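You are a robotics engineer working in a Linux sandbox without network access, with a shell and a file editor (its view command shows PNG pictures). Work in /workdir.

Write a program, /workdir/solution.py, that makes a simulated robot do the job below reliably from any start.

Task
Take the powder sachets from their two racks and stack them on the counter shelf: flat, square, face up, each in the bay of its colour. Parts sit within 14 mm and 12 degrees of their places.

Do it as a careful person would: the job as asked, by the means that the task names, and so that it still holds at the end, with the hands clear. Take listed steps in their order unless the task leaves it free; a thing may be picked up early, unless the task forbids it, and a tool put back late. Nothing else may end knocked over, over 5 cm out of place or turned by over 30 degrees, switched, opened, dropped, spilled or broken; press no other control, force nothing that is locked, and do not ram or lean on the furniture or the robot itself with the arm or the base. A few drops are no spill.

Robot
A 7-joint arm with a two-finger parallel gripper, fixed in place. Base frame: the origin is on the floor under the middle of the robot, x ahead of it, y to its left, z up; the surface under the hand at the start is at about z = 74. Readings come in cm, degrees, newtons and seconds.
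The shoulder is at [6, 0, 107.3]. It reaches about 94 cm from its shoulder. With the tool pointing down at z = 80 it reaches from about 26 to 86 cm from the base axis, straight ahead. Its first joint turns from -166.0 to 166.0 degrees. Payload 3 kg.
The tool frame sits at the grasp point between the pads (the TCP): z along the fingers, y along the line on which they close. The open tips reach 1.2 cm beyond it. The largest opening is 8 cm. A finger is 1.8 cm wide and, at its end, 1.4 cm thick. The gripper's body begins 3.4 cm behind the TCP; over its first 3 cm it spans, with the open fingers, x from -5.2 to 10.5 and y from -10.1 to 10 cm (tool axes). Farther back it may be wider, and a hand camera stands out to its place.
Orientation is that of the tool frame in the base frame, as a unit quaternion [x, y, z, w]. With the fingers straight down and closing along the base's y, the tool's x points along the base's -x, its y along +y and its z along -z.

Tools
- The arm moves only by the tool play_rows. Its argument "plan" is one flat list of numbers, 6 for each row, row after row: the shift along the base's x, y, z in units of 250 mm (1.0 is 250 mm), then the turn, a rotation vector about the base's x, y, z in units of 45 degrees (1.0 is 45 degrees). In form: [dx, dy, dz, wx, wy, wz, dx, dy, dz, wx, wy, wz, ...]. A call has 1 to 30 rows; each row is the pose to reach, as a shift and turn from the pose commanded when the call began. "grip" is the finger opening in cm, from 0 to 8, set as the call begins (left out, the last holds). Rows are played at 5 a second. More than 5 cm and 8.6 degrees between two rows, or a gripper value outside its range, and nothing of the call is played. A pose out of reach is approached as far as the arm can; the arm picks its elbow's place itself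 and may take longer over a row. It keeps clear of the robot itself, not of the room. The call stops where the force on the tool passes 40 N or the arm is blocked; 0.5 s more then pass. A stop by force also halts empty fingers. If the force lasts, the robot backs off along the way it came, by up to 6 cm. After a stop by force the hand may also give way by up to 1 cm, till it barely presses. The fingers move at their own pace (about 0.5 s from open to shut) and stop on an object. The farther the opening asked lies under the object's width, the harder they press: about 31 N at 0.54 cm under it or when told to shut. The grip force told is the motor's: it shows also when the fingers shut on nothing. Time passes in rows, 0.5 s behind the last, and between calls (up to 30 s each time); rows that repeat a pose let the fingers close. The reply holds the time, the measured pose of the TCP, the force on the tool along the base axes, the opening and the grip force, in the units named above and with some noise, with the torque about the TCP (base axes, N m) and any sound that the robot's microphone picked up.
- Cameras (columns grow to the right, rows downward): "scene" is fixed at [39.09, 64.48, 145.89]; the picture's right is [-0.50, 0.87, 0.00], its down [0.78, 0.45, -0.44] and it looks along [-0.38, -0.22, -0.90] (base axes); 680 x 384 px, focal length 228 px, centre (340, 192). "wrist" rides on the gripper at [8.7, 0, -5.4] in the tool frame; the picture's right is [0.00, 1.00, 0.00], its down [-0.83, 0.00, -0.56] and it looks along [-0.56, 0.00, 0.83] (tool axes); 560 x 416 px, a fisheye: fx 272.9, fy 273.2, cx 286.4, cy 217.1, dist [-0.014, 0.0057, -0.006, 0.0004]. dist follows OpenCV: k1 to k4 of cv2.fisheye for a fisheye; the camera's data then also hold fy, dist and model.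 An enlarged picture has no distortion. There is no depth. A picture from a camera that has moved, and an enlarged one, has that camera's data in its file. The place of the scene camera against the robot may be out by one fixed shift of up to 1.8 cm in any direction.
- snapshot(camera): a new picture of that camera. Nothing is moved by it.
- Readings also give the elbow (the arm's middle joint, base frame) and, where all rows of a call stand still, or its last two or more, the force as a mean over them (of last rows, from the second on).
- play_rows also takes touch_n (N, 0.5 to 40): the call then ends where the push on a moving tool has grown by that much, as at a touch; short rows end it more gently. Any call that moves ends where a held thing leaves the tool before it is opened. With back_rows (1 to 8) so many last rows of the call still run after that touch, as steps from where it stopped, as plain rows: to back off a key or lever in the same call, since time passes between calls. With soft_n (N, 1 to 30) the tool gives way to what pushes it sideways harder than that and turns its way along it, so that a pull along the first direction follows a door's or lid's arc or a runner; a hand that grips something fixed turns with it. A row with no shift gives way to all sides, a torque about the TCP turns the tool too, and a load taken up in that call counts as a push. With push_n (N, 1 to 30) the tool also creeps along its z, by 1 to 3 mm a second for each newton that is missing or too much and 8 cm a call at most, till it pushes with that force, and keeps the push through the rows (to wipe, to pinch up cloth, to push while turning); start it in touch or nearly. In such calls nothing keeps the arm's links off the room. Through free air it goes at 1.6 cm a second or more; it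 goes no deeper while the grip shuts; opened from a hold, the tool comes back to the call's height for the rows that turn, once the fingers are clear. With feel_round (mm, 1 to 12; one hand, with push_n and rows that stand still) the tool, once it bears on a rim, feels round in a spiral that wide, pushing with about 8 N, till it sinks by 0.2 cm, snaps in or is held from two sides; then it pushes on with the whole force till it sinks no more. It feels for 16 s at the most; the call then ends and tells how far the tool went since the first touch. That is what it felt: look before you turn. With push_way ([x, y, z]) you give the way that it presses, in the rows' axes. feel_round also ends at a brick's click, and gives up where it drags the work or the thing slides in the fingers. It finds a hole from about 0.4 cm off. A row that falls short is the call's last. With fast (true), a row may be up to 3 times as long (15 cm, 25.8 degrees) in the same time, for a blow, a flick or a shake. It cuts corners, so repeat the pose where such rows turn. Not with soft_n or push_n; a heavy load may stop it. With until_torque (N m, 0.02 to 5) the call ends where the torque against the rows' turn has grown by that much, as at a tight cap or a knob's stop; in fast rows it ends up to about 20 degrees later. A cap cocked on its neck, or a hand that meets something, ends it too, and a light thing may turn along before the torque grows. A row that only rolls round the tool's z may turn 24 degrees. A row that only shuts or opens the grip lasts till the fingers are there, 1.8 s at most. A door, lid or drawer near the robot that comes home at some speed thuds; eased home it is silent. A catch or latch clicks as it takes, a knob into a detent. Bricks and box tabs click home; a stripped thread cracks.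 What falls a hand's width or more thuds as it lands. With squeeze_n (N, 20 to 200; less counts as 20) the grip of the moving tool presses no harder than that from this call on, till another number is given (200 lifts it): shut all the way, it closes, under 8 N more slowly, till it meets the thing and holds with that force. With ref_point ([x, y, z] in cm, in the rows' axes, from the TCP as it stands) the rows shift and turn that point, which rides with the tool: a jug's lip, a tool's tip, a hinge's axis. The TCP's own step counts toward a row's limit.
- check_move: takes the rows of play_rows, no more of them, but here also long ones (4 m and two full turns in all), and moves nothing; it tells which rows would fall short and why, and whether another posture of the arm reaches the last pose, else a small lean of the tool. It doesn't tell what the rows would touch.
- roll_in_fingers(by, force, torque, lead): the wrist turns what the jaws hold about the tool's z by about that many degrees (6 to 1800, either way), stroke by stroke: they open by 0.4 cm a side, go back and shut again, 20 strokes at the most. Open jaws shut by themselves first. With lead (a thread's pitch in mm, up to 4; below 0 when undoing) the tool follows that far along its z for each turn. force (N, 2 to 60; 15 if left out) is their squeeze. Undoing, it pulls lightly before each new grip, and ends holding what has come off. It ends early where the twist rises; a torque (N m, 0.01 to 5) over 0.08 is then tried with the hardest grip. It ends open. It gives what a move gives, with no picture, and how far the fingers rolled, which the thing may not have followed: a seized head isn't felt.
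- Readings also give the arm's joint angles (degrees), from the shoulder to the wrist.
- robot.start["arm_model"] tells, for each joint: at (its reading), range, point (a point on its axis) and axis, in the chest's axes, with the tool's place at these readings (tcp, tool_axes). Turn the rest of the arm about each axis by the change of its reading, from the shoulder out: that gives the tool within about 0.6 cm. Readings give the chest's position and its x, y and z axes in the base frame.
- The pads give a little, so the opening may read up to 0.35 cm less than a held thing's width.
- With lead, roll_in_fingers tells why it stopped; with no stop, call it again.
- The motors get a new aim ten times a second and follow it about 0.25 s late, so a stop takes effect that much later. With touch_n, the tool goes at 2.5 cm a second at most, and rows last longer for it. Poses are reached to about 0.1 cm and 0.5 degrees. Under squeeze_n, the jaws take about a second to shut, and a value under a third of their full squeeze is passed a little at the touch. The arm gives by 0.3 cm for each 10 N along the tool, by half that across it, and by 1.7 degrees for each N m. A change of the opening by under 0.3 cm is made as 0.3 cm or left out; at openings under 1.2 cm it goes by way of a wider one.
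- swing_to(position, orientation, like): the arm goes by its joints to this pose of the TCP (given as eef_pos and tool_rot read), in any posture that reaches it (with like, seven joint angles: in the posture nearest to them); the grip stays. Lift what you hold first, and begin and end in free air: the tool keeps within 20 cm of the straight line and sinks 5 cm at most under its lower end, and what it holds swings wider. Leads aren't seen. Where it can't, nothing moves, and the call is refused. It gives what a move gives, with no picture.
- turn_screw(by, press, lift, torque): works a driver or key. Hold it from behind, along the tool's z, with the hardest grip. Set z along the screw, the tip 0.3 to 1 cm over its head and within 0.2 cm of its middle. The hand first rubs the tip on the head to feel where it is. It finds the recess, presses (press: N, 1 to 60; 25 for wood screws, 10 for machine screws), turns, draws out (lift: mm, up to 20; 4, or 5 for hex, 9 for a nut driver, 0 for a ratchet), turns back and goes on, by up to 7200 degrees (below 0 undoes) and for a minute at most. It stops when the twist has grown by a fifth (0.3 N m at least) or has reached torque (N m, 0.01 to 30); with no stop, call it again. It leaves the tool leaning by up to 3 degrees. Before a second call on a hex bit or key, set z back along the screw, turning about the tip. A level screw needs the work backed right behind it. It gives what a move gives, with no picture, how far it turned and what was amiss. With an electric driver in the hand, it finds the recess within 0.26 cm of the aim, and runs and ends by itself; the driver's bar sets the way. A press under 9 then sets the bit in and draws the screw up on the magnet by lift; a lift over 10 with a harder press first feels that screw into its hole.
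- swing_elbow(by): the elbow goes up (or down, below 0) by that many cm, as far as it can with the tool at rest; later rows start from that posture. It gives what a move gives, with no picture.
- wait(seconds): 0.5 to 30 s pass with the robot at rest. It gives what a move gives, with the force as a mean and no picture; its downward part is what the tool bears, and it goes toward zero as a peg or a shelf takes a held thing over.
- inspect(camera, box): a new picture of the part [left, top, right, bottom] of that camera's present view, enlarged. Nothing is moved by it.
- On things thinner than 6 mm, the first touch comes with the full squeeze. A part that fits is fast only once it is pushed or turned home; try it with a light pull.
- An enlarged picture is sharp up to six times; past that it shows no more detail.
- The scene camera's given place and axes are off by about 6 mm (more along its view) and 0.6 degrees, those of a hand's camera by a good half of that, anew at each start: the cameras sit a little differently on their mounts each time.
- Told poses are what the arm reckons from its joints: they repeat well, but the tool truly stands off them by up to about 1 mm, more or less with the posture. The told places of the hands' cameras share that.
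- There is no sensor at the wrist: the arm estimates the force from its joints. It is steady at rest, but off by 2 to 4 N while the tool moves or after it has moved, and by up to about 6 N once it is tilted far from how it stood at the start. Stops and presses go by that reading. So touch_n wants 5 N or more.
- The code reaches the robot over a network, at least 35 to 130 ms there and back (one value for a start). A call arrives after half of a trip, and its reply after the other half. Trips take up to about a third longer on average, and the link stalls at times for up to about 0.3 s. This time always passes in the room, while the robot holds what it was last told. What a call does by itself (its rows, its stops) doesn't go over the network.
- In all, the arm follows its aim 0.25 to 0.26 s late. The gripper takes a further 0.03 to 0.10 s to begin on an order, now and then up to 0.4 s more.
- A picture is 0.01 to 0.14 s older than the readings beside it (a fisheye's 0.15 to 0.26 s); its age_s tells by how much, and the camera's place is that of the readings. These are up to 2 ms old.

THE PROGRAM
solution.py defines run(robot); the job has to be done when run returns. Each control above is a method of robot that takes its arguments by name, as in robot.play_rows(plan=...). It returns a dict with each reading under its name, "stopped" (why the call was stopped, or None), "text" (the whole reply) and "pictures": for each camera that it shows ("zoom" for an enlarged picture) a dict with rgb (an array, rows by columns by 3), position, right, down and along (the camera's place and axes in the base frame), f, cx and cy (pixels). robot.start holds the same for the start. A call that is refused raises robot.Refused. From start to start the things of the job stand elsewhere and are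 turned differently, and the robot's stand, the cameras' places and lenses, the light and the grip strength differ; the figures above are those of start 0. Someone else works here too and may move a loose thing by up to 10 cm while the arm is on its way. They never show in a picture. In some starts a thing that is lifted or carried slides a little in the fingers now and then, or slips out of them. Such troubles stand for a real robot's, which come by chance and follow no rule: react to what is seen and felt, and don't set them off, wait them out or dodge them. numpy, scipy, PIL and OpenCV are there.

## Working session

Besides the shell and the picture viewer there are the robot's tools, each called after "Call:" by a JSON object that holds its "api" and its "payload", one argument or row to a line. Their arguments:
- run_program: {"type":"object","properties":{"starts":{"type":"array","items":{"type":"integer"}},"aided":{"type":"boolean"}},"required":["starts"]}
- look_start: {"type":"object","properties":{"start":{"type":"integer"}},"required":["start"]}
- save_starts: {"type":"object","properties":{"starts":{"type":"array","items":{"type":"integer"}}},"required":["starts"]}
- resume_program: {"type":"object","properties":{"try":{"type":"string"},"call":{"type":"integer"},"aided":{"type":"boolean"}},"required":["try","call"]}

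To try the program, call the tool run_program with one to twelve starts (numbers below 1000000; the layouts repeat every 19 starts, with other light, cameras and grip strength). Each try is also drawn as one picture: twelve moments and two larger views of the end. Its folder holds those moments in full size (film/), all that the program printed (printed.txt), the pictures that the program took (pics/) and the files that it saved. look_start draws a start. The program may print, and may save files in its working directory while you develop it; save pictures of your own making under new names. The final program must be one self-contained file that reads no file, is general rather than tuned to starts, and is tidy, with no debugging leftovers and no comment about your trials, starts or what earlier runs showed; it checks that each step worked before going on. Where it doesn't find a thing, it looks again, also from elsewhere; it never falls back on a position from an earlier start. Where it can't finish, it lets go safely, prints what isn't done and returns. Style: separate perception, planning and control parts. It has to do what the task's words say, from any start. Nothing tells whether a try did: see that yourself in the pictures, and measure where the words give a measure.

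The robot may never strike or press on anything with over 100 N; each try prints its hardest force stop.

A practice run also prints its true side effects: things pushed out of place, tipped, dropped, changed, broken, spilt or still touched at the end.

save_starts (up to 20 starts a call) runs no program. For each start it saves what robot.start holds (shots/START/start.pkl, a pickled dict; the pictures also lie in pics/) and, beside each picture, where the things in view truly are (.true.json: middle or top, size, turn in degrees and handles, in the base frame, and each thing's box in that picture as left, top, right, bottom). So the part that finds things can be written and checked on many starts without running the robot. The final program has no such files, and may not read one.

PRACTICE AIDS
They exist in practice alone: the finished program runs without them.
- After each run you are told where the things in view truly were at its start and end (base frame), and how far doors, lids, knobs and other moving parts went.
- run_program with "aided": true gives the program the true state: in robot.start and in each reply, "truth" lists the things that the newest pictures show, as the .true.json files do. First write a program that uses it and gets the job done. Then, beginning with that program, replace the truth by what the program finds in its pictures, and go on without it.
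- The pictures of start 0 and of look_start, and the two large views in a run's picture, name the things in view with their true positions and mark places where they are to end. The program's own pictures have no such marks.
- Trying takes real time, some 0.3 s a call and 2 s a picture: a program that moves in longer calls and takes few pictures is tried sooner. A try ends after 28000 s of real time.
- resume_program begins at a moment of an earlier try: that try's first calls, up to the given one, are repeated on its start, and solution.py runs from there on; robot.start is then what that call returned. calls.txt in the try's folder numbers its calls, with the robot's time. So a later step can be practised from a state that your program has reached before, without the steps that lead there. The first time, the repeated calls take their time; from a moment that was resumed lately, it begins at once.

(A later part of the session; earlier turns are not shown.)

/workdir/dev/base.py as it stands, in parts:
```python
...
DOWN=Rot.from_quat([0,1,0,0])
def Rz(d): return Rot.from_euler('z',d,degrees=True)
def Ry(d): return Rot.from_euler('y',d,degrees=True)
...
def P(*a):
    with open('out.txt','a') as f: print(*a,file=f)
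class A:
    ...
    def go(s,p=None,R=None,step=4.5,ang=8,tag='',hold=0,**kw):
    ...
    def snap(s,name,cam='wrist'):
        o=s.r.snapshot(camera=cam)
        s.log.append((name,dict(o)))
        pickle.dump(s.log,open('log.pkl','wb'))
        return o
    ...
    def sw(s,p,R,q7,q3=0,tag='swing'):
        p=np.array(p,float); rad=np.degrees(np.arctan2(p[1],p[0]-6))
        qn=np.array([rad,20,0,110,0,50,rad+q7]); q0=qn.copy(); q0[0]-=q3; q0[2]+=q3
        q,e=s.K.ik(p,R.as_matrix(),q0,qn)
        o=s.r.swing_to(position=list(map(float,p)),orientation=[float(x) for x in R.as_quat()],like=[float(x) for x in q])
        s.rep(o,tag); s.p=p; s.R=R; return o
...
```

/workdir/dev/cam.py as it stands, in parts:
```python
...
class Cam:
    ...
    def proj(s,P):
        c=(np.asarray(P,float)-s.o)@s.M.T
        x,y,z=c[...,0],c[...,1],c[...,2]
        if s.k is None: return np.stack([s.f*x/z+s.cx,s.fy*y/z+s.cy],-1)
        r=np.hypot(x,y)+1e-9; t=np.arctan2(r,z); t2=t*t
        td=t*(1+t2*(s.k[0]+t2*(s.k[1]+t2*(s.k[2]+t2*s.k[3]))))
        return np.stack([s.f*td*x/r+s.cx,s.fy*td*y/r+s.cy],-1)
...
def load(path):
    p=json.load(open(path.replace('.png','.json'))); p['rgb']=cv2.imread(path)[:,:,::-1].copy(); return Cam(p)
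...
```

View /tmp/a.png

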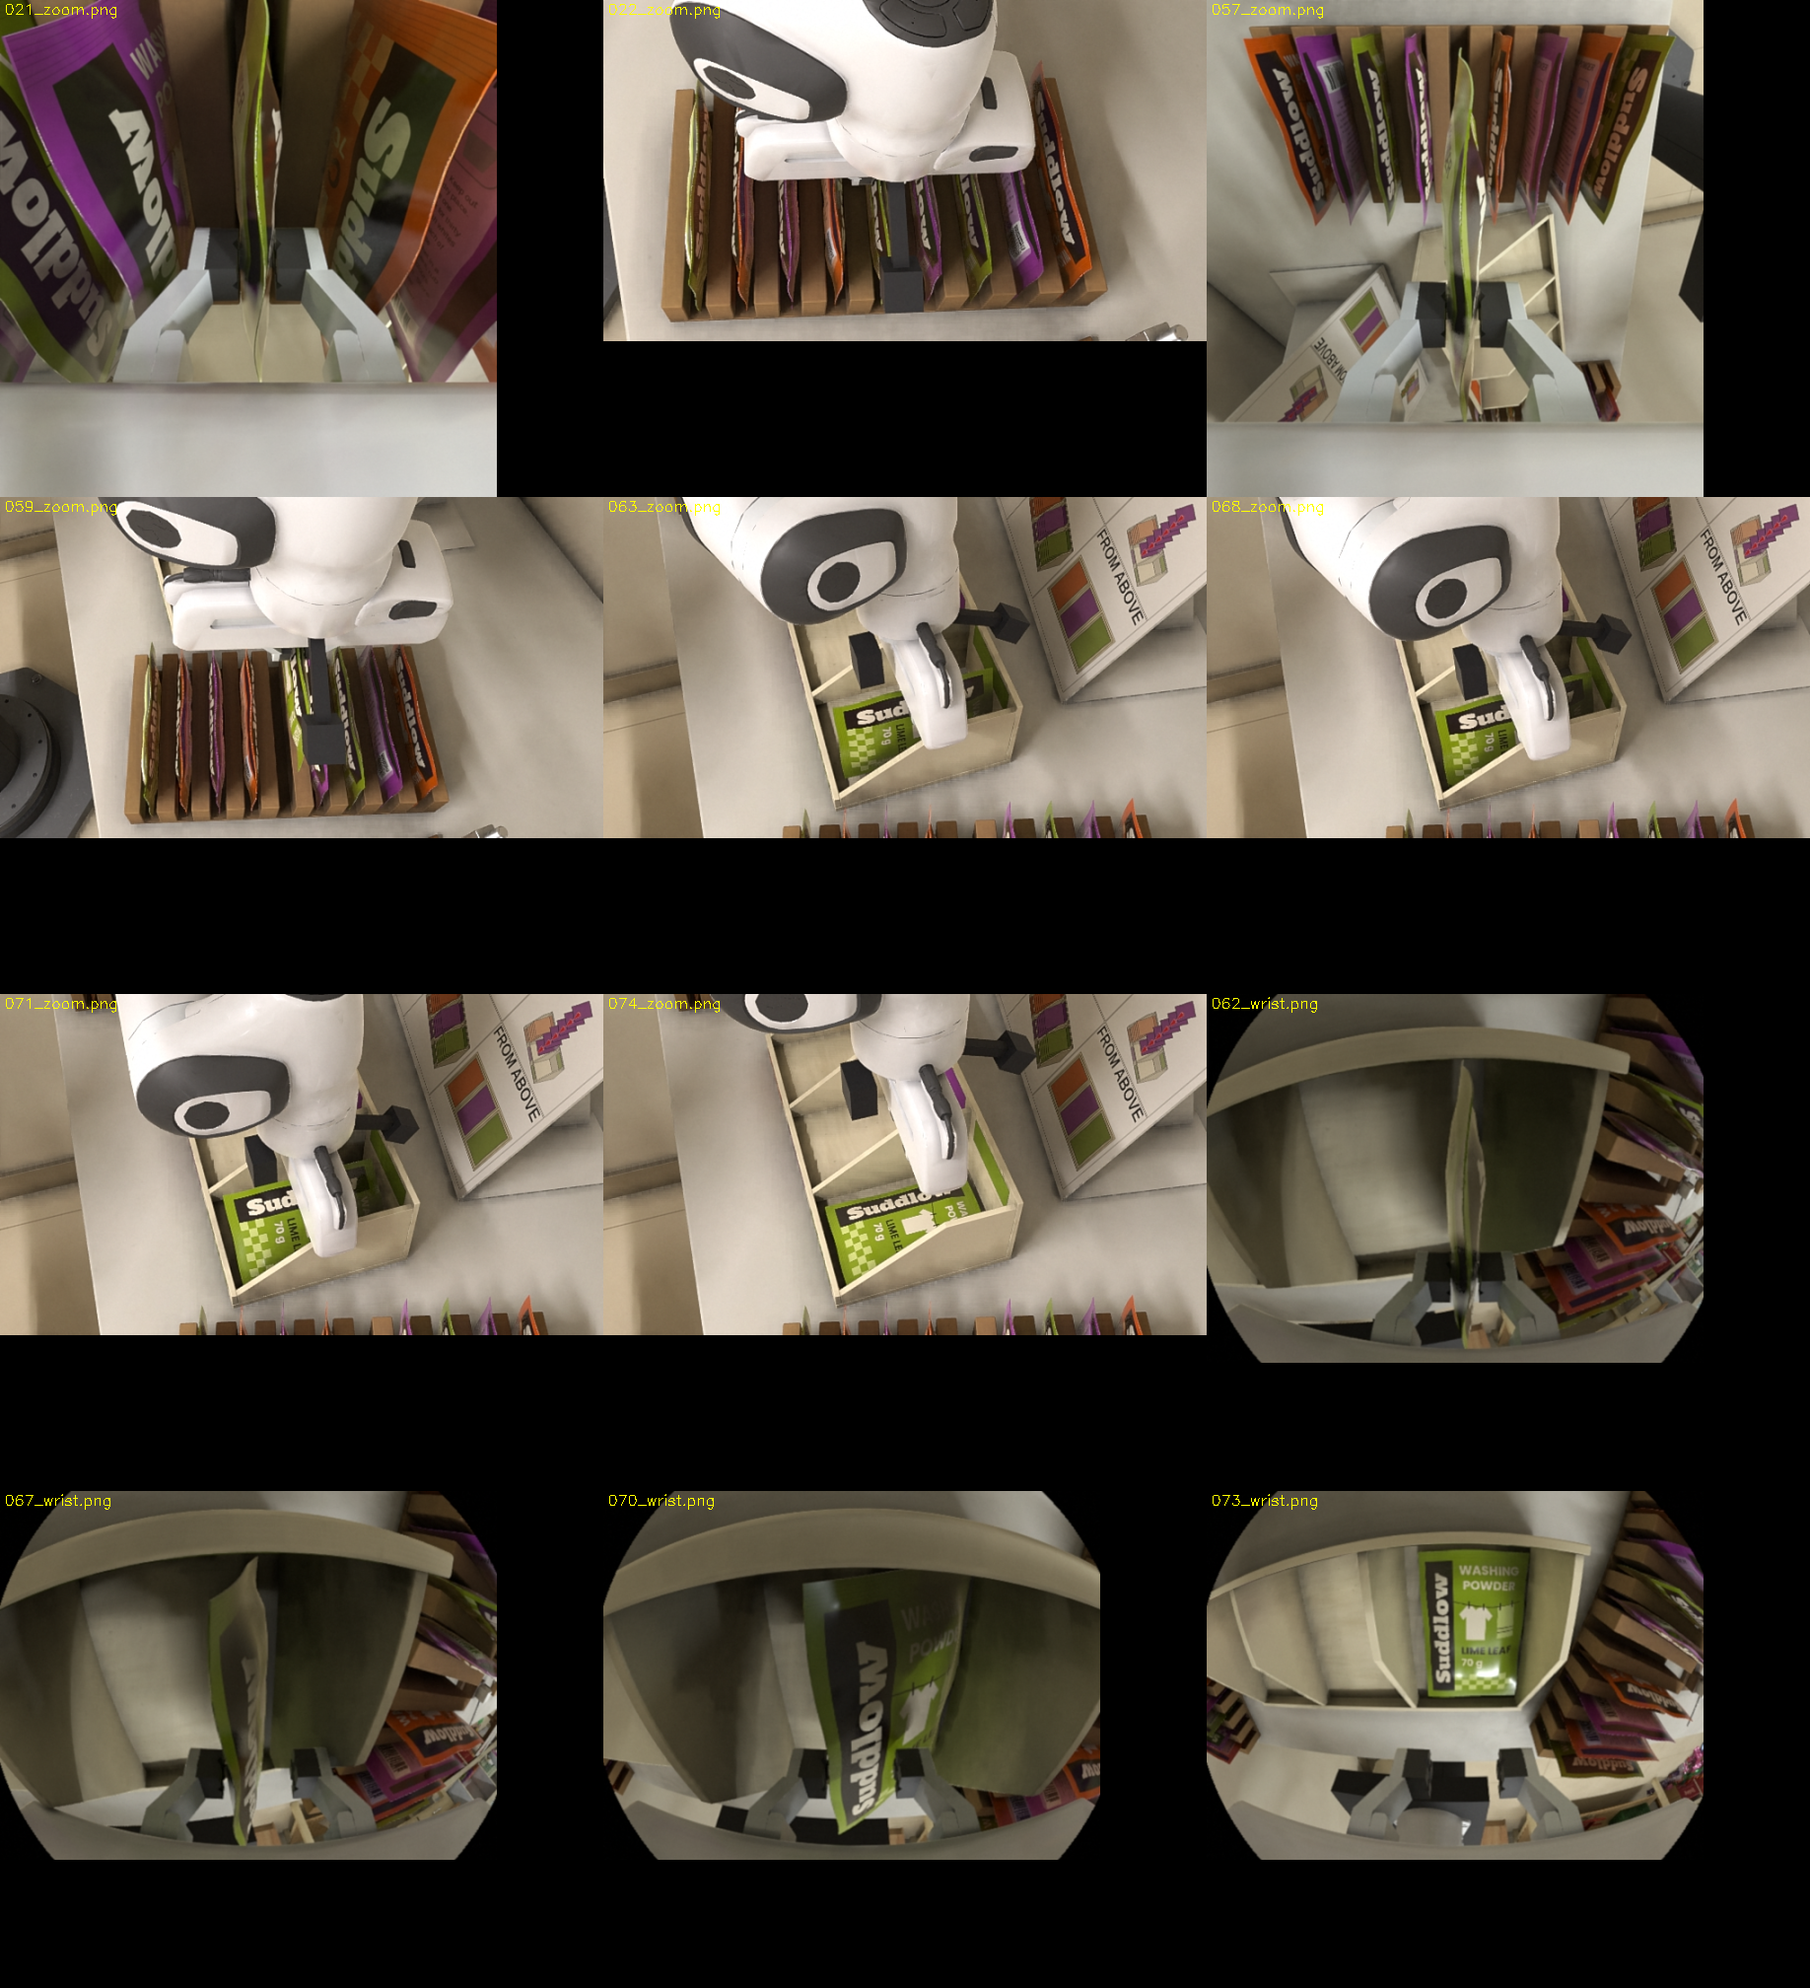

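```bash
cd /workdir; python3 - <<'E'
import pickle
L=pickle.load(open('runs/005_start4/log.pkl','rb'))
seen=set()
for n,o in L:
    for t in o.get('truth',[]):
        if t['name'] not in seen or 'sachet' not in t['name'][-6:]:
            if str(t['centre']) in seen: continue
            seen.add(t['name']); seen.add(str(t['centre'])); print(n,t)
E
cat > dev/e4.py <<'E'
def run(robot):
    a=A(robot); Z=np.array([0,0,1.])
    c=np.array([t['centre'] for t in robot.start['truth'] if t['name'].endswith('sachet')])[:16]
    racks=[]
    for g in (c[:9],c[9:]):
        d=g[-1]-g[0]; d/=np.linalg.norm(d); racks.append((g[0]+d*14,d,np.degrees(np.arctan2(d[1],d[0]))))
    m=(racks[0][0]+racks[1][0])/2; d=racks[0][0]-racks[1][0]; yaw=np.degrees(np.arctan2(d[1],d[0]))-90
    def e(t): return np.array([np.cos(np.radians(t)),np.sin(np.radians(t)),0])
    def view(name,p,z,yw,tilt=0):
        p=np.array([p[0],p[1],z],float); r=np.hypot(p[0]-6,p[1])
        if r>76: p[:2]=[6,0]+(p[:2]-[6,0])*76/r
        try:
            a.sw(p,Rz(yw)*Ry(tilt)*DOWN,-yw,tag=name); a.go(hold=1); a.snap(name)
        except robot.Refused as x: P('refused',name,x)
    a.log.append(('start',dict(robot.start)))
    view('over',[6,0,0]+e(25)*38,108,25)
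    view('shelf0',m-e(yaw)*3,104,yaw,8)
    view('shelf180',m,97,yaw+180)
    view('shelf90',m-e(yaw+90)*4,102,yaw+90)
    for k,(p,d,psi) in enumerate(racks[::-1]):
        n='RL'[k]
        view(n+'top',p+d*2,104,psi,15)
        view(n+'front',p-d*9,96,psi)
        view(n+'front2',p+d*3,96,psi)
        view(n+'hov1',p-d*10.5,96,psi+90)
        view(n+'hov6',p+d*7,96,psi+90)
    view('shelfend',m-e(yaw-90)*4,102,yaw-90)
E
cat dev/kin.py dev/base.py dev/e4.py > solution.py
```

```text
held {'name': 'washing powder sachet', 'centre': [35.9, 40.2, 79.3], 'size': [9.6, 15.5, 1.4], 'yaw': -90.0, 'tilt': 90, 'foot_top_z': [74.5, 84.1]}
in {'name': 'counter shelf', 'centre': [51.7, 4.0, 79.5], 'size': [36.6, 18.4, 11.0], 'yaw': -90.0, 'tilt': 0, 'foot_top_z': [74.0, 85.0]}
in {'name': 'slotted sachet rack', 'centre': [51.1, -28.9, 76.7], 'size': [16.6, 32.8, 5.5], 'yaw': -105.0, 'tilt': 0, 'foot_top_z': [74.0, 79.5]}
```

Call:
{"api": "run_program", "payload": {
  "starts": [0,1,5,9,11,12,13],
  "aided": true
}}

```text
start 0: the program ran to its end; ended at 58 s after 45 calls; force stops 0; side effects: none; picture: runs/006_start0/film.png
truly, at the start (base frame, cm): washing powder sachet middle [22.4, 51.4, 79.3], turned 135.0 degrees; washing powder sachet middle [24.9, 53.8, 79.3], turned 135.0 degrees; washing powder sachet middle [27.4, 56.3, 79.3], turned 135.0 degrees; washing powder sachet middle [30.0, 58.7, 79.3], turned 135.0 degrees; washing powder sachet middle [32.5, 61.1, 79.3], turned 135.0 degrees; washing powder sachet middle [35.0, 63.6, 79.3], turned 135.0 degrees; washing powder sachet middle [37.5, 66.0, 79.3], turned 135.0 degrees; washing powder sachet middle [40.0, 68.4, 79.3], turned 135.0 degrees; washing powder sachet middle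 [42.5, 70.9, 79.3], turned 135.0 degrees; washing powder sachet middle [62.6, 5.5, 79.3], turned 0.0 degrees; washing powder sachet middle [65.3, 7.8, 79.3], turned 0.0 degrees; washing powder sachet middle [67.9, 10.1, 79.3], turned 0.0 degrees; washing powder sachet middle [70.6, 12.4, 79.3], turned 0.0 degrees; washing powder sachet middle [73.2, 14.7, 79.3], turned 0.0 degrees; washing powder sachet middle [75.9, 16.9, 79.3], turned 0.0 degrees; washing powder sachet middle [78.5, 19.2, 79.3], turned 0.0 degrees
truly, at the end (base frame, cm): washing powder sachet middle [22.4, 51.4, 79.3], turned 135.0 degrees; washing powder sachet middle [24.9, 53.8, 79.3], turned 135.0 degrees; washing powder sachet middle [27.4, 56.3, 79.3], turned 135.0 degrees; washing powder sachet middle [30.0, 58.7, 79.3], turned 135.0 degrees; washing powder sachet middle [32.5, 61.1, 79.3], turned 135.0 degrees; washing powder sachet middle [35.0, 63.6, 79.3], turned 135.0 degrees; washing powder sachet middle [37.5, 66.0, 79.3], turned 135.0 degrees; washing powder sachet middle [40.0, 68.4, 79.3], turned 135.0 degrees; washing powder sachet middle [42.5, 70.9, 79.3], turned 135.0 degrees; washing powder sachet middle [62.6, 5.5, 79.3], turned 0.0 degrees; washing powder sachet middle [65.3, 7.8, 79.3], turned 0.0 degrees; washing powder sachet middle [67.9, 10.1, 79.3], turned 0.0 degrees; washing powder sachet middle [70.6, 12.4, 79.3], turned 0.0 degrees; washing powder sachet middle [73.2, 14.7, 79.3], turned 0.0 degrees; washing powder sachet middle [75.9, 16.9, 79.3], turned 0.0 degrees; washing powder sachet middle [78.5, 19.2, 79.3], turned 0.0 degrees

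start 1: the program ran to its end; ended at 57 s after 45 calls; force stops 0; side effects: none; picture: runs/006_start1/film.png
truly, at the start (base frame, cm): washing powder sachet middle [0.5, 47.7, 79.3], turned -45.0 degrees; washing powder sachet middle [2.9, 50.3, 79.3], turned -45.0 degrees; washing powder sachet middle [5.3, 52.8, 79.3], turned -45.0 degrees; washing powder sachet middle [7.7, 55.3, 79.3], turned -45.0 degrees; washing powder sachet middle [10.1, 57.8, 79.3], turned -45.0 degrees; washing powder sachet middle [12.6, 60.4, 79.3], turned -45.0 degrees; washing powder sachet middle [15.0, 62.9, 79.3], turned -45.0 degrees; washing powder sachet middle [17.4, 65.4, 79.3], turned -45.0 degrees; washing powder sachet middle [19.8, 67.9, 79.3], turned -45.0 degrees; washing powder sachet middle [53.3, 12.8, 79.3], turned 0.0 degrees; washing powder sachet middle [55.6, 15.4, 79.3], turned 0.0 degrees; washing powder sachet middle [57.9, 18.0, 79.3], turned 0.0 degrees; washing powder sachet middle [60.3, 20.6, 79.3], turned 0.0 degrees; washing powder sachet middle [62.6, 23.2, 79.3], turned 0.0 degrees; washing powder sachet middle [64.9, 25.8, 79.3], turned 0.0 degrees; washing powder sachet middle [67.3, 28.4, 79.3], turned 0.0 degrees
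truly, at the end (base frame, cm): washing powder sachet middle [0.5, 47.7, 79.3], turned -45.0 degrees; washing powder sachet middle [2.9, 50.3, 79.3], turned -45.0 degrees; washing powder sachet middle [5.3, 52.8, 79.3], turned -45.0 degrees; washing powder sachet middle [7.7, 55.3, 79.3], turned -45.0 degrees; washing powder sachet middle [10.1, 57.8, 79.3], turned -45.0 degrees; washing powder sachet middle [12.6, 60.4, 79.3], turned -45.0 degrees; washing powder sachet middle [15.0, 62.9, 79.3], turned -45.0 degrees; washing powder sachet middle [17.4, 65.4, 79.3], turned -45.0 degrees; washing powder sachet middle [19.8, 67.9, 79.3], turned -45.0 degrees; washing powder sachet middle [53.3, 12.8, 79.3], turned 0.0 degrees; washing powder sachet middle [55.6, 15.4, 79.3], turned 0.0 degrees; washing powder sachet middle [57.9, 18.0, 79.3], turned 0.0 degrees; washing powder sachet middle [60.3, 20.6, 79.3], turned 0.0 degrees; washing powder sachet middle [62.6, 23.2, 79.3], turned 0.0 degrees; washing powder sachet middle [64.9, 25.8, 79.3], turned 0.0 degrees; washing powder sachet middle [67.3, 28.4, 79.3], turned 0.0 degrees

start 5: the program ran to its end; ended at 56 s after 43 calls; force stops 0; side effects: none; picture: runs/006_start5/film.png
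truly, at the start (base frame, cm): washing powder sachet middle [20.2, 61.3, 79.3], turned 0.0 degrees; washing powder sachet middle [22.5, 63.9, 79.3], turned 0.0 degrees; washing powder sachet middle [24.9, 66.5, 79.3], turned 0.0 degrees; washing powder sachet middle [27.3, 69.0, 79.3], turned 0.0 degrees; washing powder sachet middle [29.7, 71.6, 79.3], turned 0.0 degrees; washing powder sachet middle [32.1, 74.1, 79.3], turned 0.0 degrees; washing powder sachet middle [34.5, 76.7, 79.3], turned 0.0 degrees; washing powder sachet middle [36.9, 79.3, 79.3], turned 0.0 degrees; washing powder sachet middle [39.3, 81.8, 79.3], turned 0.0 degrees; washing powder sachet middle [58.9, 13.1, 79.3], turned 0.0 degrees; washing powder sachet middle [61.2, 15.7, 79.3], turned 0.0 degrees; washing powder sachet middle [63.6, 18.3, 79.3], turned 0.0 degrees; washing powder sachet middle [65.9, 20.9, 79.3], turned 0.0 degrees; washing powder sachet middle [68.2, 23.5, 79.3], turned 0.0 degrees; washing powder sachet middle [70.6, 26.1, 79.3], turned 0.0 degrees; washing powder sachet middle [72.9, 28.7, 79.3], turned 0.0 degrees
truly, at the end (base frame, cm): washing powder sachet middle [20.2, 61.3, 79.3], turned 0.0 degrees; washing powder sachet middle [22.5, 63.9, 79.3], turned 0.0 degrees; washing powder sachet middle [24.9, 66.5, 79.3], turned 0.0 degrees; washing powder sachet middle [27.3, 69.0, 79.3], turned 0.0 degrees; washing powder sachet middle [29.7, 71.6, 79.3], turned 0.0 degrees; washing powder sachet middle [32.1, 74.1, 79.3], turned 0.0 degrees; washing powder sachet middle [34.5, 76.7, 79.3], turned 0.0 degrees; washing powder sachet middle [36.9, 79.3, 79.3], turned 0.0 degrees; washing powder sachet middle [39.3, 81.8, 79.3], turned 0.0 degrees; washing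 powder sachet middle [58.9, 13.1, 79.3], turned 0.0 degrees; washing powder sachet middle [61.2, 15.7, 79.3], turned 0.0 degrees; washing powder sachet middle [63.6, 18.3, 79.3], turned 0.0 degrees; washing powder sachet middle [65.9, 20.9, 79.3], turned 0.0 degrees; washing powder sachet middle [68.2, 23.5, 79.3], turned 0.0 degrees; washing powder sachet middle [70.6, 26.1, 79.3], turned 0.0 degrees; washing powder sachet middle [72.9, 28.7, 79.3], turned 0.0 degrees

start 9: the program ran to its end; ended at 54 s after 43 calls; force stops 0; side effects: none; picture: runs/006_start9/film.png
truly, at the start (base frame, cm): washing powder sachet middle [10.5, 63.5, 79.3], turned 0.0 degrees; washing powder sachet middle [12.8, 66.1, 79.3], turned 0.0 degrees; washing powder sachet middle [15.1, 68.8, 79.3], turned 0.0 degrees; washing powder sachet middle [17.4, 71.4, 79.3], turned 0.0 degrees; washing powder sachet middle [19.7, 74.1, 79.3], turned 0.0 degrees; washing powder sachet middle [21.9, 76.7, 79.3], turned 0.0 degrees; washing powder sachet middle [24.2, 79.4, 79.3], turned 0.0 degrees; washing powder sachet middle [26.5, 82.0, 79.3], turned 0.0 degrees; washing powder sachet middle [28.8, 84.7, 79.3], turned 0.0 degrees; washing powder sachet middle [58.5, 19.9, 79.3], turned -45.0 degrees; washing powder sachet middle [61.4, 21.9, 79.3], turned -45.0 degrees; washing powder sachet middle [64.3, 23.8, 79.3], turned -45.0 degrees; washing powder sachet middle [67.2, 25.8, 79.3], turned -45.0 degrees; washing powder sachet middle [70.1, 27.7, 79.3], turned -45.0 degrees; washing powder sachet middle [73.1, 29.7, 79.3], turned -45.0 degrees; washing powder sachet middle [76.0, 31.7, 79.3], turned -45.0 degrees
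truly, at the end (base frame, cm): washing powder sachet middle [10.5, 63.5, 79.3], turned 0.0 degrees; washing powder sachet middle [12.8, 66.1, 79.3], turned 0.0 degrees; washing powder sachet middle [15.1, 68.8, 79.3], turned 0.0 degrees; washing powder sachet middle [17.4, 71.4, 79.3], turned 0.0 degrees; washing powder sachet middle [19.7, 74.1, 79.3], turned 0.0 degrees; washing powder sachet middle [21.9, 76.7, 79.3], turned 0.0 degrees; washing powder sachet middle [24.2, 79.4, 79.3], turned 0.0 degrees; washing powder sachet middle [26.5, 82.0, 79.3], turned 0.0 degrees; washing powder sachet middle [28.8, 84.7, 79.3], turned 0.0 degrees; washing powder sachet middle [58.5, 19.9, 79.3], turned -45.0 degrees; washing powder sachet middle [61.4, 21.9, 79.3], turned -45.0 degrees; washing powder sachet middle [64.3, 23.8, 79.3], turned -45.0 degrees; washing powder sachet middle [67.2, 25.8, 79.3], turned -45.0 degrees; washing powder sachet middle [70.1, 27.7, 79.3], turned -45.0 degrees; washing powder sachet middle [73.1, 29.7, 79.3], turned -45.0 degrees; washing powder sachet middle [76.0, 31.7, 79.3], turned -45.0 degrees

start 11: the program ran to its end; ended at 57 s after 45 calls; force stops 0; side effects: none; picture: runs/006_start11/film.png
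truly, at the start (base frame, cm): washing powder sachet middle [25.4, 47.2, 79.3], turned -45.0 degrees; washing powder sachet middle [28.2, 49.3, 79.3], turned -45.0 degrees; washing powder sachet middle [31.0, 51.4, 79.3], turned -45.0 degrees; washing powder sachet middle [33.9, 53.4, 79.3], turned -45.0 degrees; washing powder sachet middle [36.7, 55.5, 79.3], turned -45.0 degrees; washing powder sachet middle [39.5, 57.6, 79.3], turned -45.0 degrees; washing powder sachet middle [42.3, 59.6, 79.3], turned -45.0 degrees; washing powder sachet middle [45.2, 61.7, 79.3], turned -45.0 degrees; washing powder sachet middle [48.0, 63.7, 79.3], turned -45.0 degrees; washing powder sachet middle [71.0, -7.3, 79.3], turned -45.0 degrees; washing powder sachet middle [73.0, -4.4, 79.3], turned -45.0 degrees; washing powder sachet middle [74.9, -1.4, 79.3], turned -45.0 degrees; washing powder sachet middle [76.8, 1.5, 79.3], turned -45.0 degrees; washing powder sachet middle [78.7, 4.4, 79.3], turned -45.0 degrees; washing powder sachet middle [80.6, 7.3, 79.3], turned -45.0 degrees; washing powder sachet middle [82.5, 10.3, 79.3], turned -45.0 degrees
truly, at the end (base frame, cm): washing powder sachet middle [25.4, 47.2, 79.3], turned -45.0 degrees; washing powder sachet middle [28.2, 49.3, 79.3], turned -45.0 degrees; washing powder sachet middle [31.0, 51.4, 79.3], turned -45.0 degrees; washing powder sachet middle [33.9, 53.4, 79.3], turned -45.0 degrees; washing powder sachet middle [36.7, 55.5, 79.3], turned -45.0 degrees; washing powder sachet middle [39.5, 57.6, 79.3], turned -45.0 degrees; washing powder sachet middle [42.3, 59.6, 79.3], turned -45.0 degrees; washing powder sachet middle [45.2, 61.7, 79.3], turned -45.0 degrees; washing powder sachet middle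 [48.0, 63.7, 79.3], turned -45.0 degrees; washing powder sachet middle [71.0, -7.3, 79.3], turned -45.0 degrees; washing powder sachet middle [73.0, -4.4, 79.3], turned -45.0 degrees; washing powder sachet middle [74.9, -1.4, 79.3], turned -45.0 degrees; washing powder sachet middle [76.8, 1.5, 79.3], turned -45.0 degrees; washing powder sachet middle [78.7, 4.4, 79.3], turned -45.0 degrees; washing powder sachet middle [80.6, 7.3, 79.3], turned -45.0 degrees; washing powder sachet middle [82.5, 10.3, 79.3], turned -45.0 degrees

start 12: the program ran to its end; ended at 57 s after 45 calls; force stops 0; side effects: none; picture: runs/006_start12/film.png
truly, at the start (base frame, cm): washing powder sachet middle [33.6, 45.4, 79.3], turned 0.0 degrees; washing powder sachet middle [37.0, 44.6, 79.3], turned 0.0 degrees; washing powder sachet middle [40.4, 43.8, 79.3], turned 0.0 degrees; washing powder sachet middle [43.9, 43.1, 79.3], turned 0.0 degrees; washing powder sachet middle [47.3, 42.3, 79.3], turned 0.0 degrees; washing powder sachet middle [50.7, 41.5, 79.3], turned 0.0 degrees; washing powder sachet middle [54.1, 40.7, 79.3], turned 0.0 degrees; washing powder sachet middle [57.5, 39.9, 79.3], turned 0.0 degrees; washing powder sachet middle [60.9, 39.1, 79.3], turned 0.0 degrees; washing powder sachet middle [33.8, -23.3, 79.3], turned -90.0 degrees; washing powder sachet middle [37.3, -23.4, 79.3], turned -90.0 degrees; washing powder sachet middle [40.8, -23.5, 79.3], turned -90.0 degrees; washing powder sachet middle [44.3, -23.7, 79.3], turned -90.0 degrees; washing powder sachet middle [47.8, -23.8, 79.3], turned -90.0 degrees; washing powder sachet middle [51.3, -23.9, 79.3], turned -90.0 degrees; washing powder sachet middle [54.8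, -24.0, 79.3], turned -90.0 degrees
truly, at the end (base frame, cm): washing powder sachet middle [33.6, 45.4, 79.3], turned 0.0 degrees; washing powder sachet middle [37.0, 44.6, 79.3], turned 0.0 degrees; washing powder sachet middle [40.4, 43.8, 79.3], turned 0.0 degrees; washing powder sachet middle [43.9, 43.1, 79.3], turned 0.0 degrees; washing powder sachet middle [47.3, 42.3, 79.3], turned 0.0 degrees; washing powder sachet middle [50.7, 41.5, 79.3], turned 0.0 degrees; washing powder sachet middle [54.1, 40.7, 79.3], turned 0.0 degrees; washing powder sachet middle [57.5, 39.9, 79.3], turned 0.0 degrees; washing powder sachet middle [60.9, 39.1, 79.3], turned 0.0 degrees; washing powder sachet middle [33.8, -23.3, 79.3], turned -90.0 degrees; washing powder sachet middle [37.3, -23.4, 79.3], turned -90.0 degrees; washing powder sachet middle [40.8, -23.5, 79.3], turned -90.0 degrees; washing powder sachet middle [44.3, -23.7, 79.3], turned -90.0 degrees; washing powder sachet middle [47.8, -23.8, 79.3], turned -90.0 degrees; washing powder sachet middle [51.3, -23.9, 79.3], turned -90.0 degrees; washing powder sachet middle [54.8, -24.0, 79.3], turned -90.0 degrees

start 13: the program ran to its end; ended at 57 s after 45 calls; force stops 0; side effects: none; picture: runs/006_start13/film.png
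truly, at the start (base frame, cm): washing powder sachet middle [5.3, 64.1, 79.3], turned 135.0 degrees; washing powder sachet middle [8.3, 66.0, 79.3], turned 135.0 degrees; washing powder sachet middle [11.2, 67.9, 79.3], turned 135.0 degrees; washing powder sachet middle [14.1, 69.8, 79.3], turned 135.0 degrees; washing powder sachet middle [17.1, 71.8, 79.3], turned 135.0 degrees; washing powder sachet middle [20.0, 73.7, 79.3], turned 135.0 degrees; washing powder sachet middle [22.9, 75.6, 79.3], turned 135.0 degrees; washing powder sachet middle [25.8, 77.5, 79.3], turned 135.0 degrees; washing powder sachet middle [28.8, 79.4, 79.3], turned 135.0 degrees; washing powder sachet middle [57.9, 19.2, 79.3], turned -45.0 degrees; washing powder sachet middle [60.5, 21.6, 79.3], turned -45.0 degrees; washing powder sachet middle [63.1, 24.0, 79.3], turned -45.0 degrees; washing powder sachet middle [65.7, 26.4, 79.3], turned -45.0 degrees; washing powder sachet middle [68.2, 28.7, 79.3], turned -45.0 degrees; washing powder sachet middle [70.8, 31.1, 79.3], turned -45.0 degrees; washing powder sachet middle [73.4, 33.5, 79.3], turned -45.0 degrees
truly, at the end (base frame, cm): washing powder sachet middle [5.3, 64.1, 79.3], turned 135.0 degrees; washing powder sachet middle [8.3, 66.0, 79.3], turned 135.0 degrees; washing powder sachet middle [11.2, 67.9, 79.3], turned 135.0 degrees; washing powder sachet middle [14.1, 69.8, 79.3], turned 135.0 degrees; washing powder sachet middle [17.1, 71.8, 79.3], turned 135.0 degrees; washing powder sachet middle [20.0, 73.7, 79.3], turned 135.0 degrees; washing powder sachet middle [22.9, 75.6, 79.3], turned 135.0 degrees; washing powder sachet middle [25.8, 77.5, 79.3], turned 135.0 degrees; washing powder sachet middle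 [28.8, 79.4, 79.3], turned 135.0 degrees; washing powder sachet middle [57.9, 19.2, 79.3], turned -45.0 degrees; washing powder sachet middle [60.5, 21.6, 79.3], turned -45.0 degrees; washing powder sachet middle [63.1, 24.0, 79.3], turned -45.0 degrees; washing powder sachet middle [65.7, 26.4, 79.3], turned -45.0 degrees; washing powder sachet middle [68.2, 28.7, 79.3], turned -45.0 degrees; washing powder sachet middle [70.8, 31.1, 79.3], turned -45.0 degrees; washing powder sachet middle [73.4, 33.5, 79.3], turned -45.0 degrees
```

```bash
cd /workdir; grep -h refused runs/006*/out.txt | cut -c1-300; python3 - <<'E'
import pickle,numpy as np,cv2,json
for s in (0,1,5,9,11,12,13):
    L=pickle.load(open(f'runs/006_start{s}/log.pkl','rb'))
    seen={}
    for n,o in L:
        for t in o.get('truth',[]):
            if not t['name'].endswith('r sachet'): seen[(t['name'],str(t['centre']))]=(t['size'],t['yaw'])
    print(s,seen)
L=pickle.load(open(f'runs/006_start5/log.pkl','rb'))
ims=[]
for n,o in L[1:]:
    im=o['pictures']['wrist']['rgb'][:,:,::-1].copy(); cv2.putText(im,n,(4,14),0,.6,(0,255,255),1); ims.append(im)
while len(ims)%4: ims.append(ims[0]*0)
cv2.imwrite('/tmp/a.png',cv2.resize(np.vstack([np.hstack(ims[i:i+4]) for i in range(0,len(ims),4)]),None,fx=.85,fy=.85,interpolation=cv2.INTER_AREA))
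E
```

```text
refused Ltop it found no way there; nothing moved
refused Ltop it found no way there; nothing moved
0 {}
1 {}
5 {}
9 {}
11 {}
12 {}
13 {}
```

View /tmp/a.png

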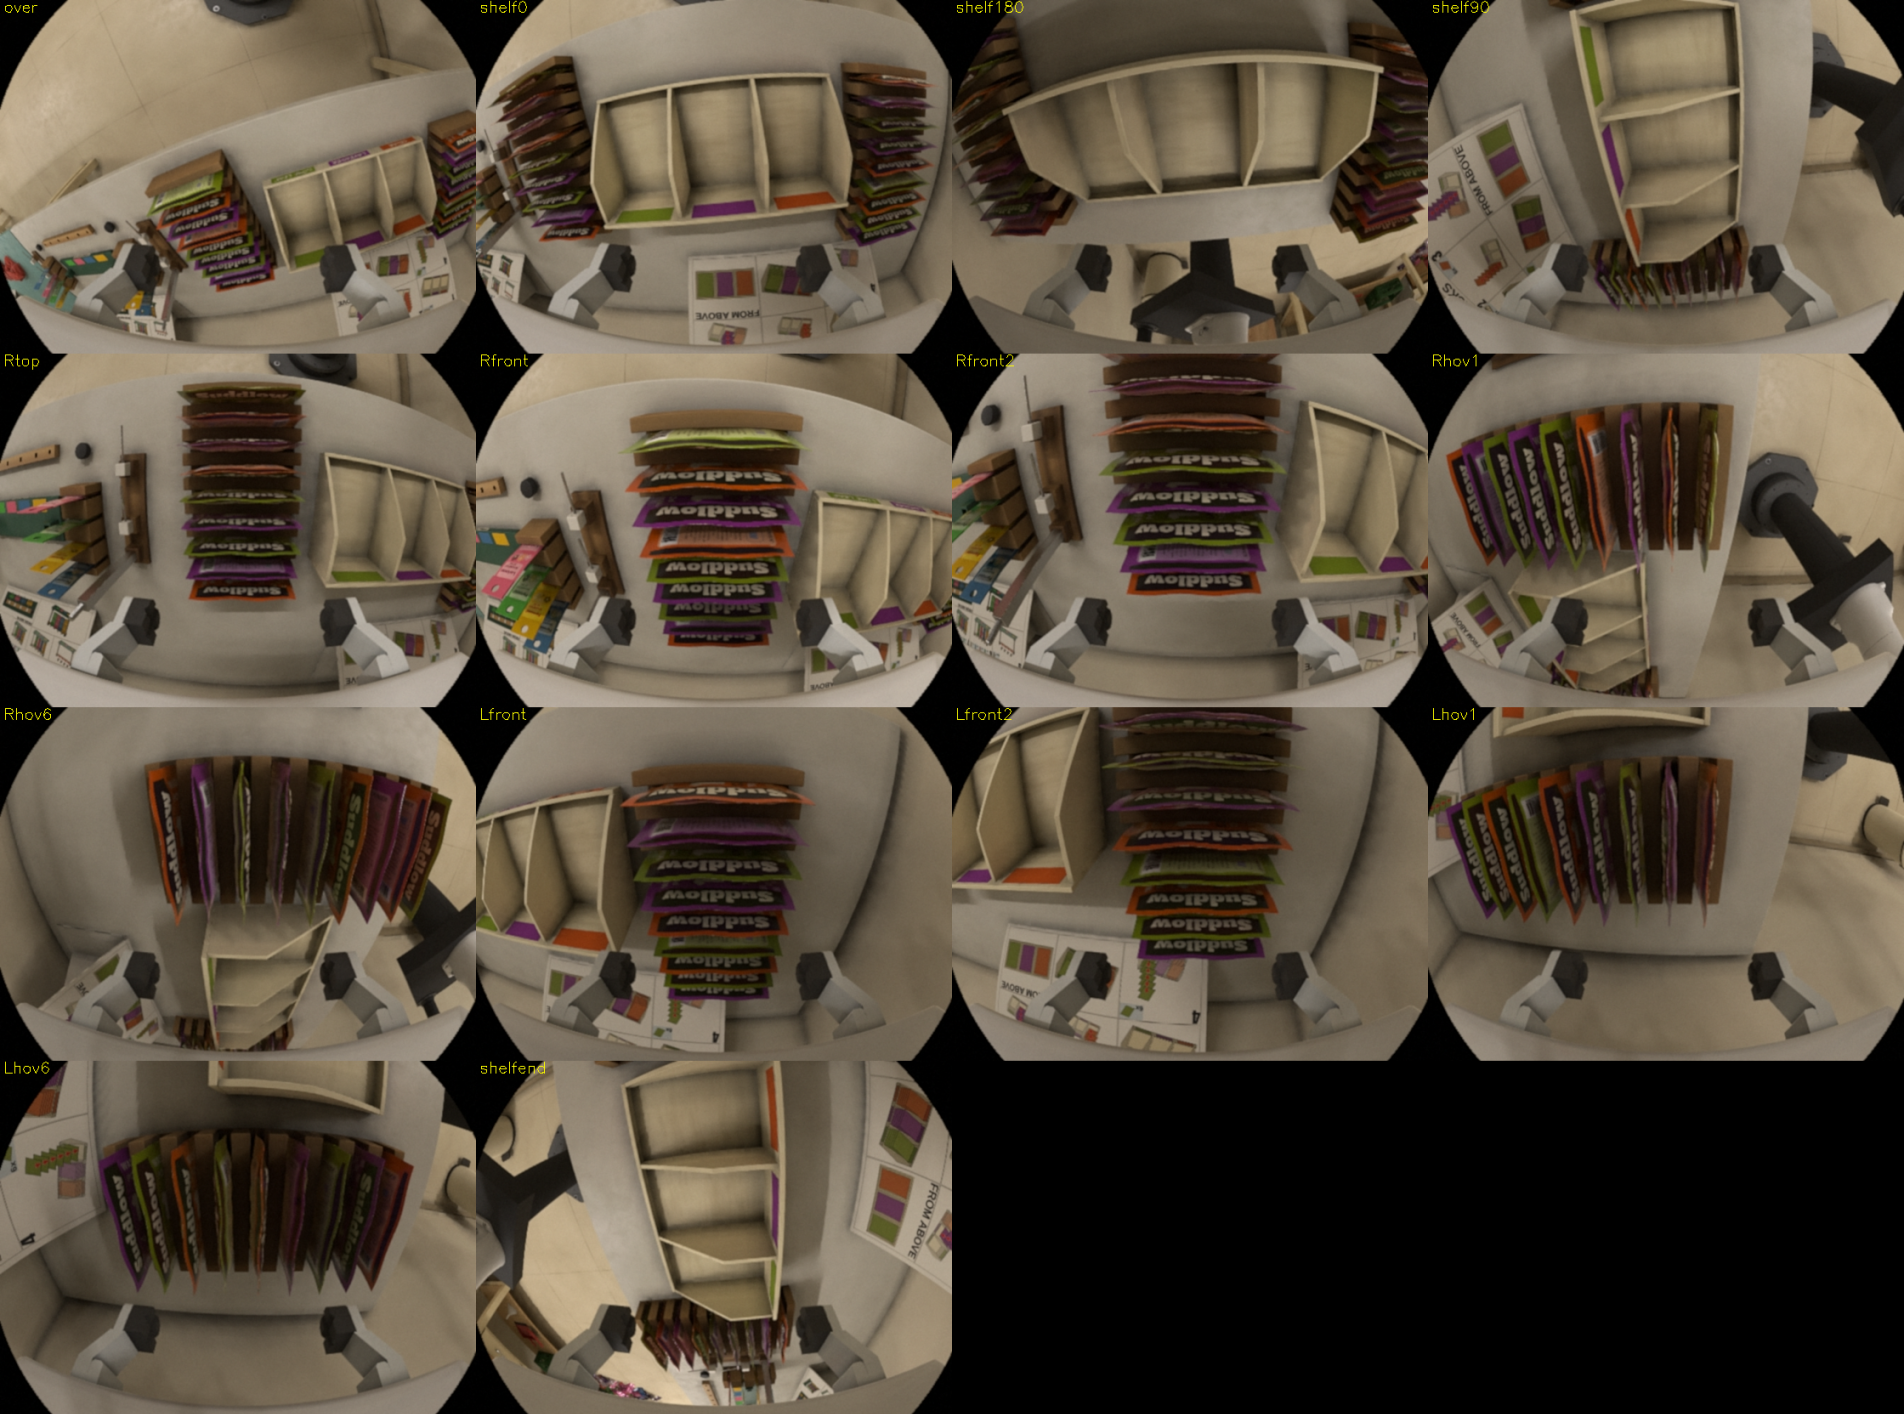

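```bash
cd /workdir; cat > /tmp/t.py <<'E'
import sys; sys.path.insert(0,'dev')
from cam import *
np.set_printoptions(precision=2,suppress=True)
def ortho(c,pose,z,ex,ey,res):
    x,y=np.meshgrid(np.arange(-ex,ex,res),np.arange(ey,-ey,-res))
    cs,sn=np.cos(np.radians(pose[2])),np.sin(np.radians(pose[2]))
    P=np.stack([pose[0]+cs*x-sn*y,pose[1]+sn*x+cs*y,np.full_like(x,z)],-1)
    uv=c.proj(P).astype(np.float32)
    im=cv2.remap(c.rgb,uv[...,0],uv[...,1],cv2.INTER_CUBIC)[:,:,::-1].copy()
    im=(255*(im/255.)**.7).astype(np.uint8)
    for k in range(-int(ex),int(ex)+1):
        X=int((k+ex)/res); cv2.line(im,(X,0),(X,8),(0,255,255)); 
        if k%2==0: cv2.putText(im,str(k),(X-6,20),0,.4,(0,255,255))
    for k in range(-int(ey),int(ey)+1):
        Y=int((ey-k)/res); cv2.line(im,(0,Y),(8,Y),(0,255,255)); 
        if k%2==0: cv2.putText(im,str(k),(10,Y+4),0,.4,(0,255,255))
    return im
a=load('runs/005_start4/pics/057_zoom.png'); b=load('runs/003_start4/pics/015_zoom.png'); c=load('runs/004_start4/pics/026_zoom.png'); d=load('runs/004_start4/pics/022_zoom.png')
R=(51.1,-28.9,-14.9)
cv2.imwrite('/tmp/a.png',np.vstack([np.hstack([ortho(a,R,79.5,19,10,.045),ortho(b,(49.8,38.5,-7.2),79.5,19,10,.045)]),np.hstack([ortho(c,R,79.5,19,10,.045),ortho(d,R,79.5,19,10,.045)]),np.hstack([ortho(a,R,74.5,19,10,.045),ortho(d,R,74.5,19,10,.045)])]))
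E
python3 /tmp/t.py
```

```text
(no output)
```

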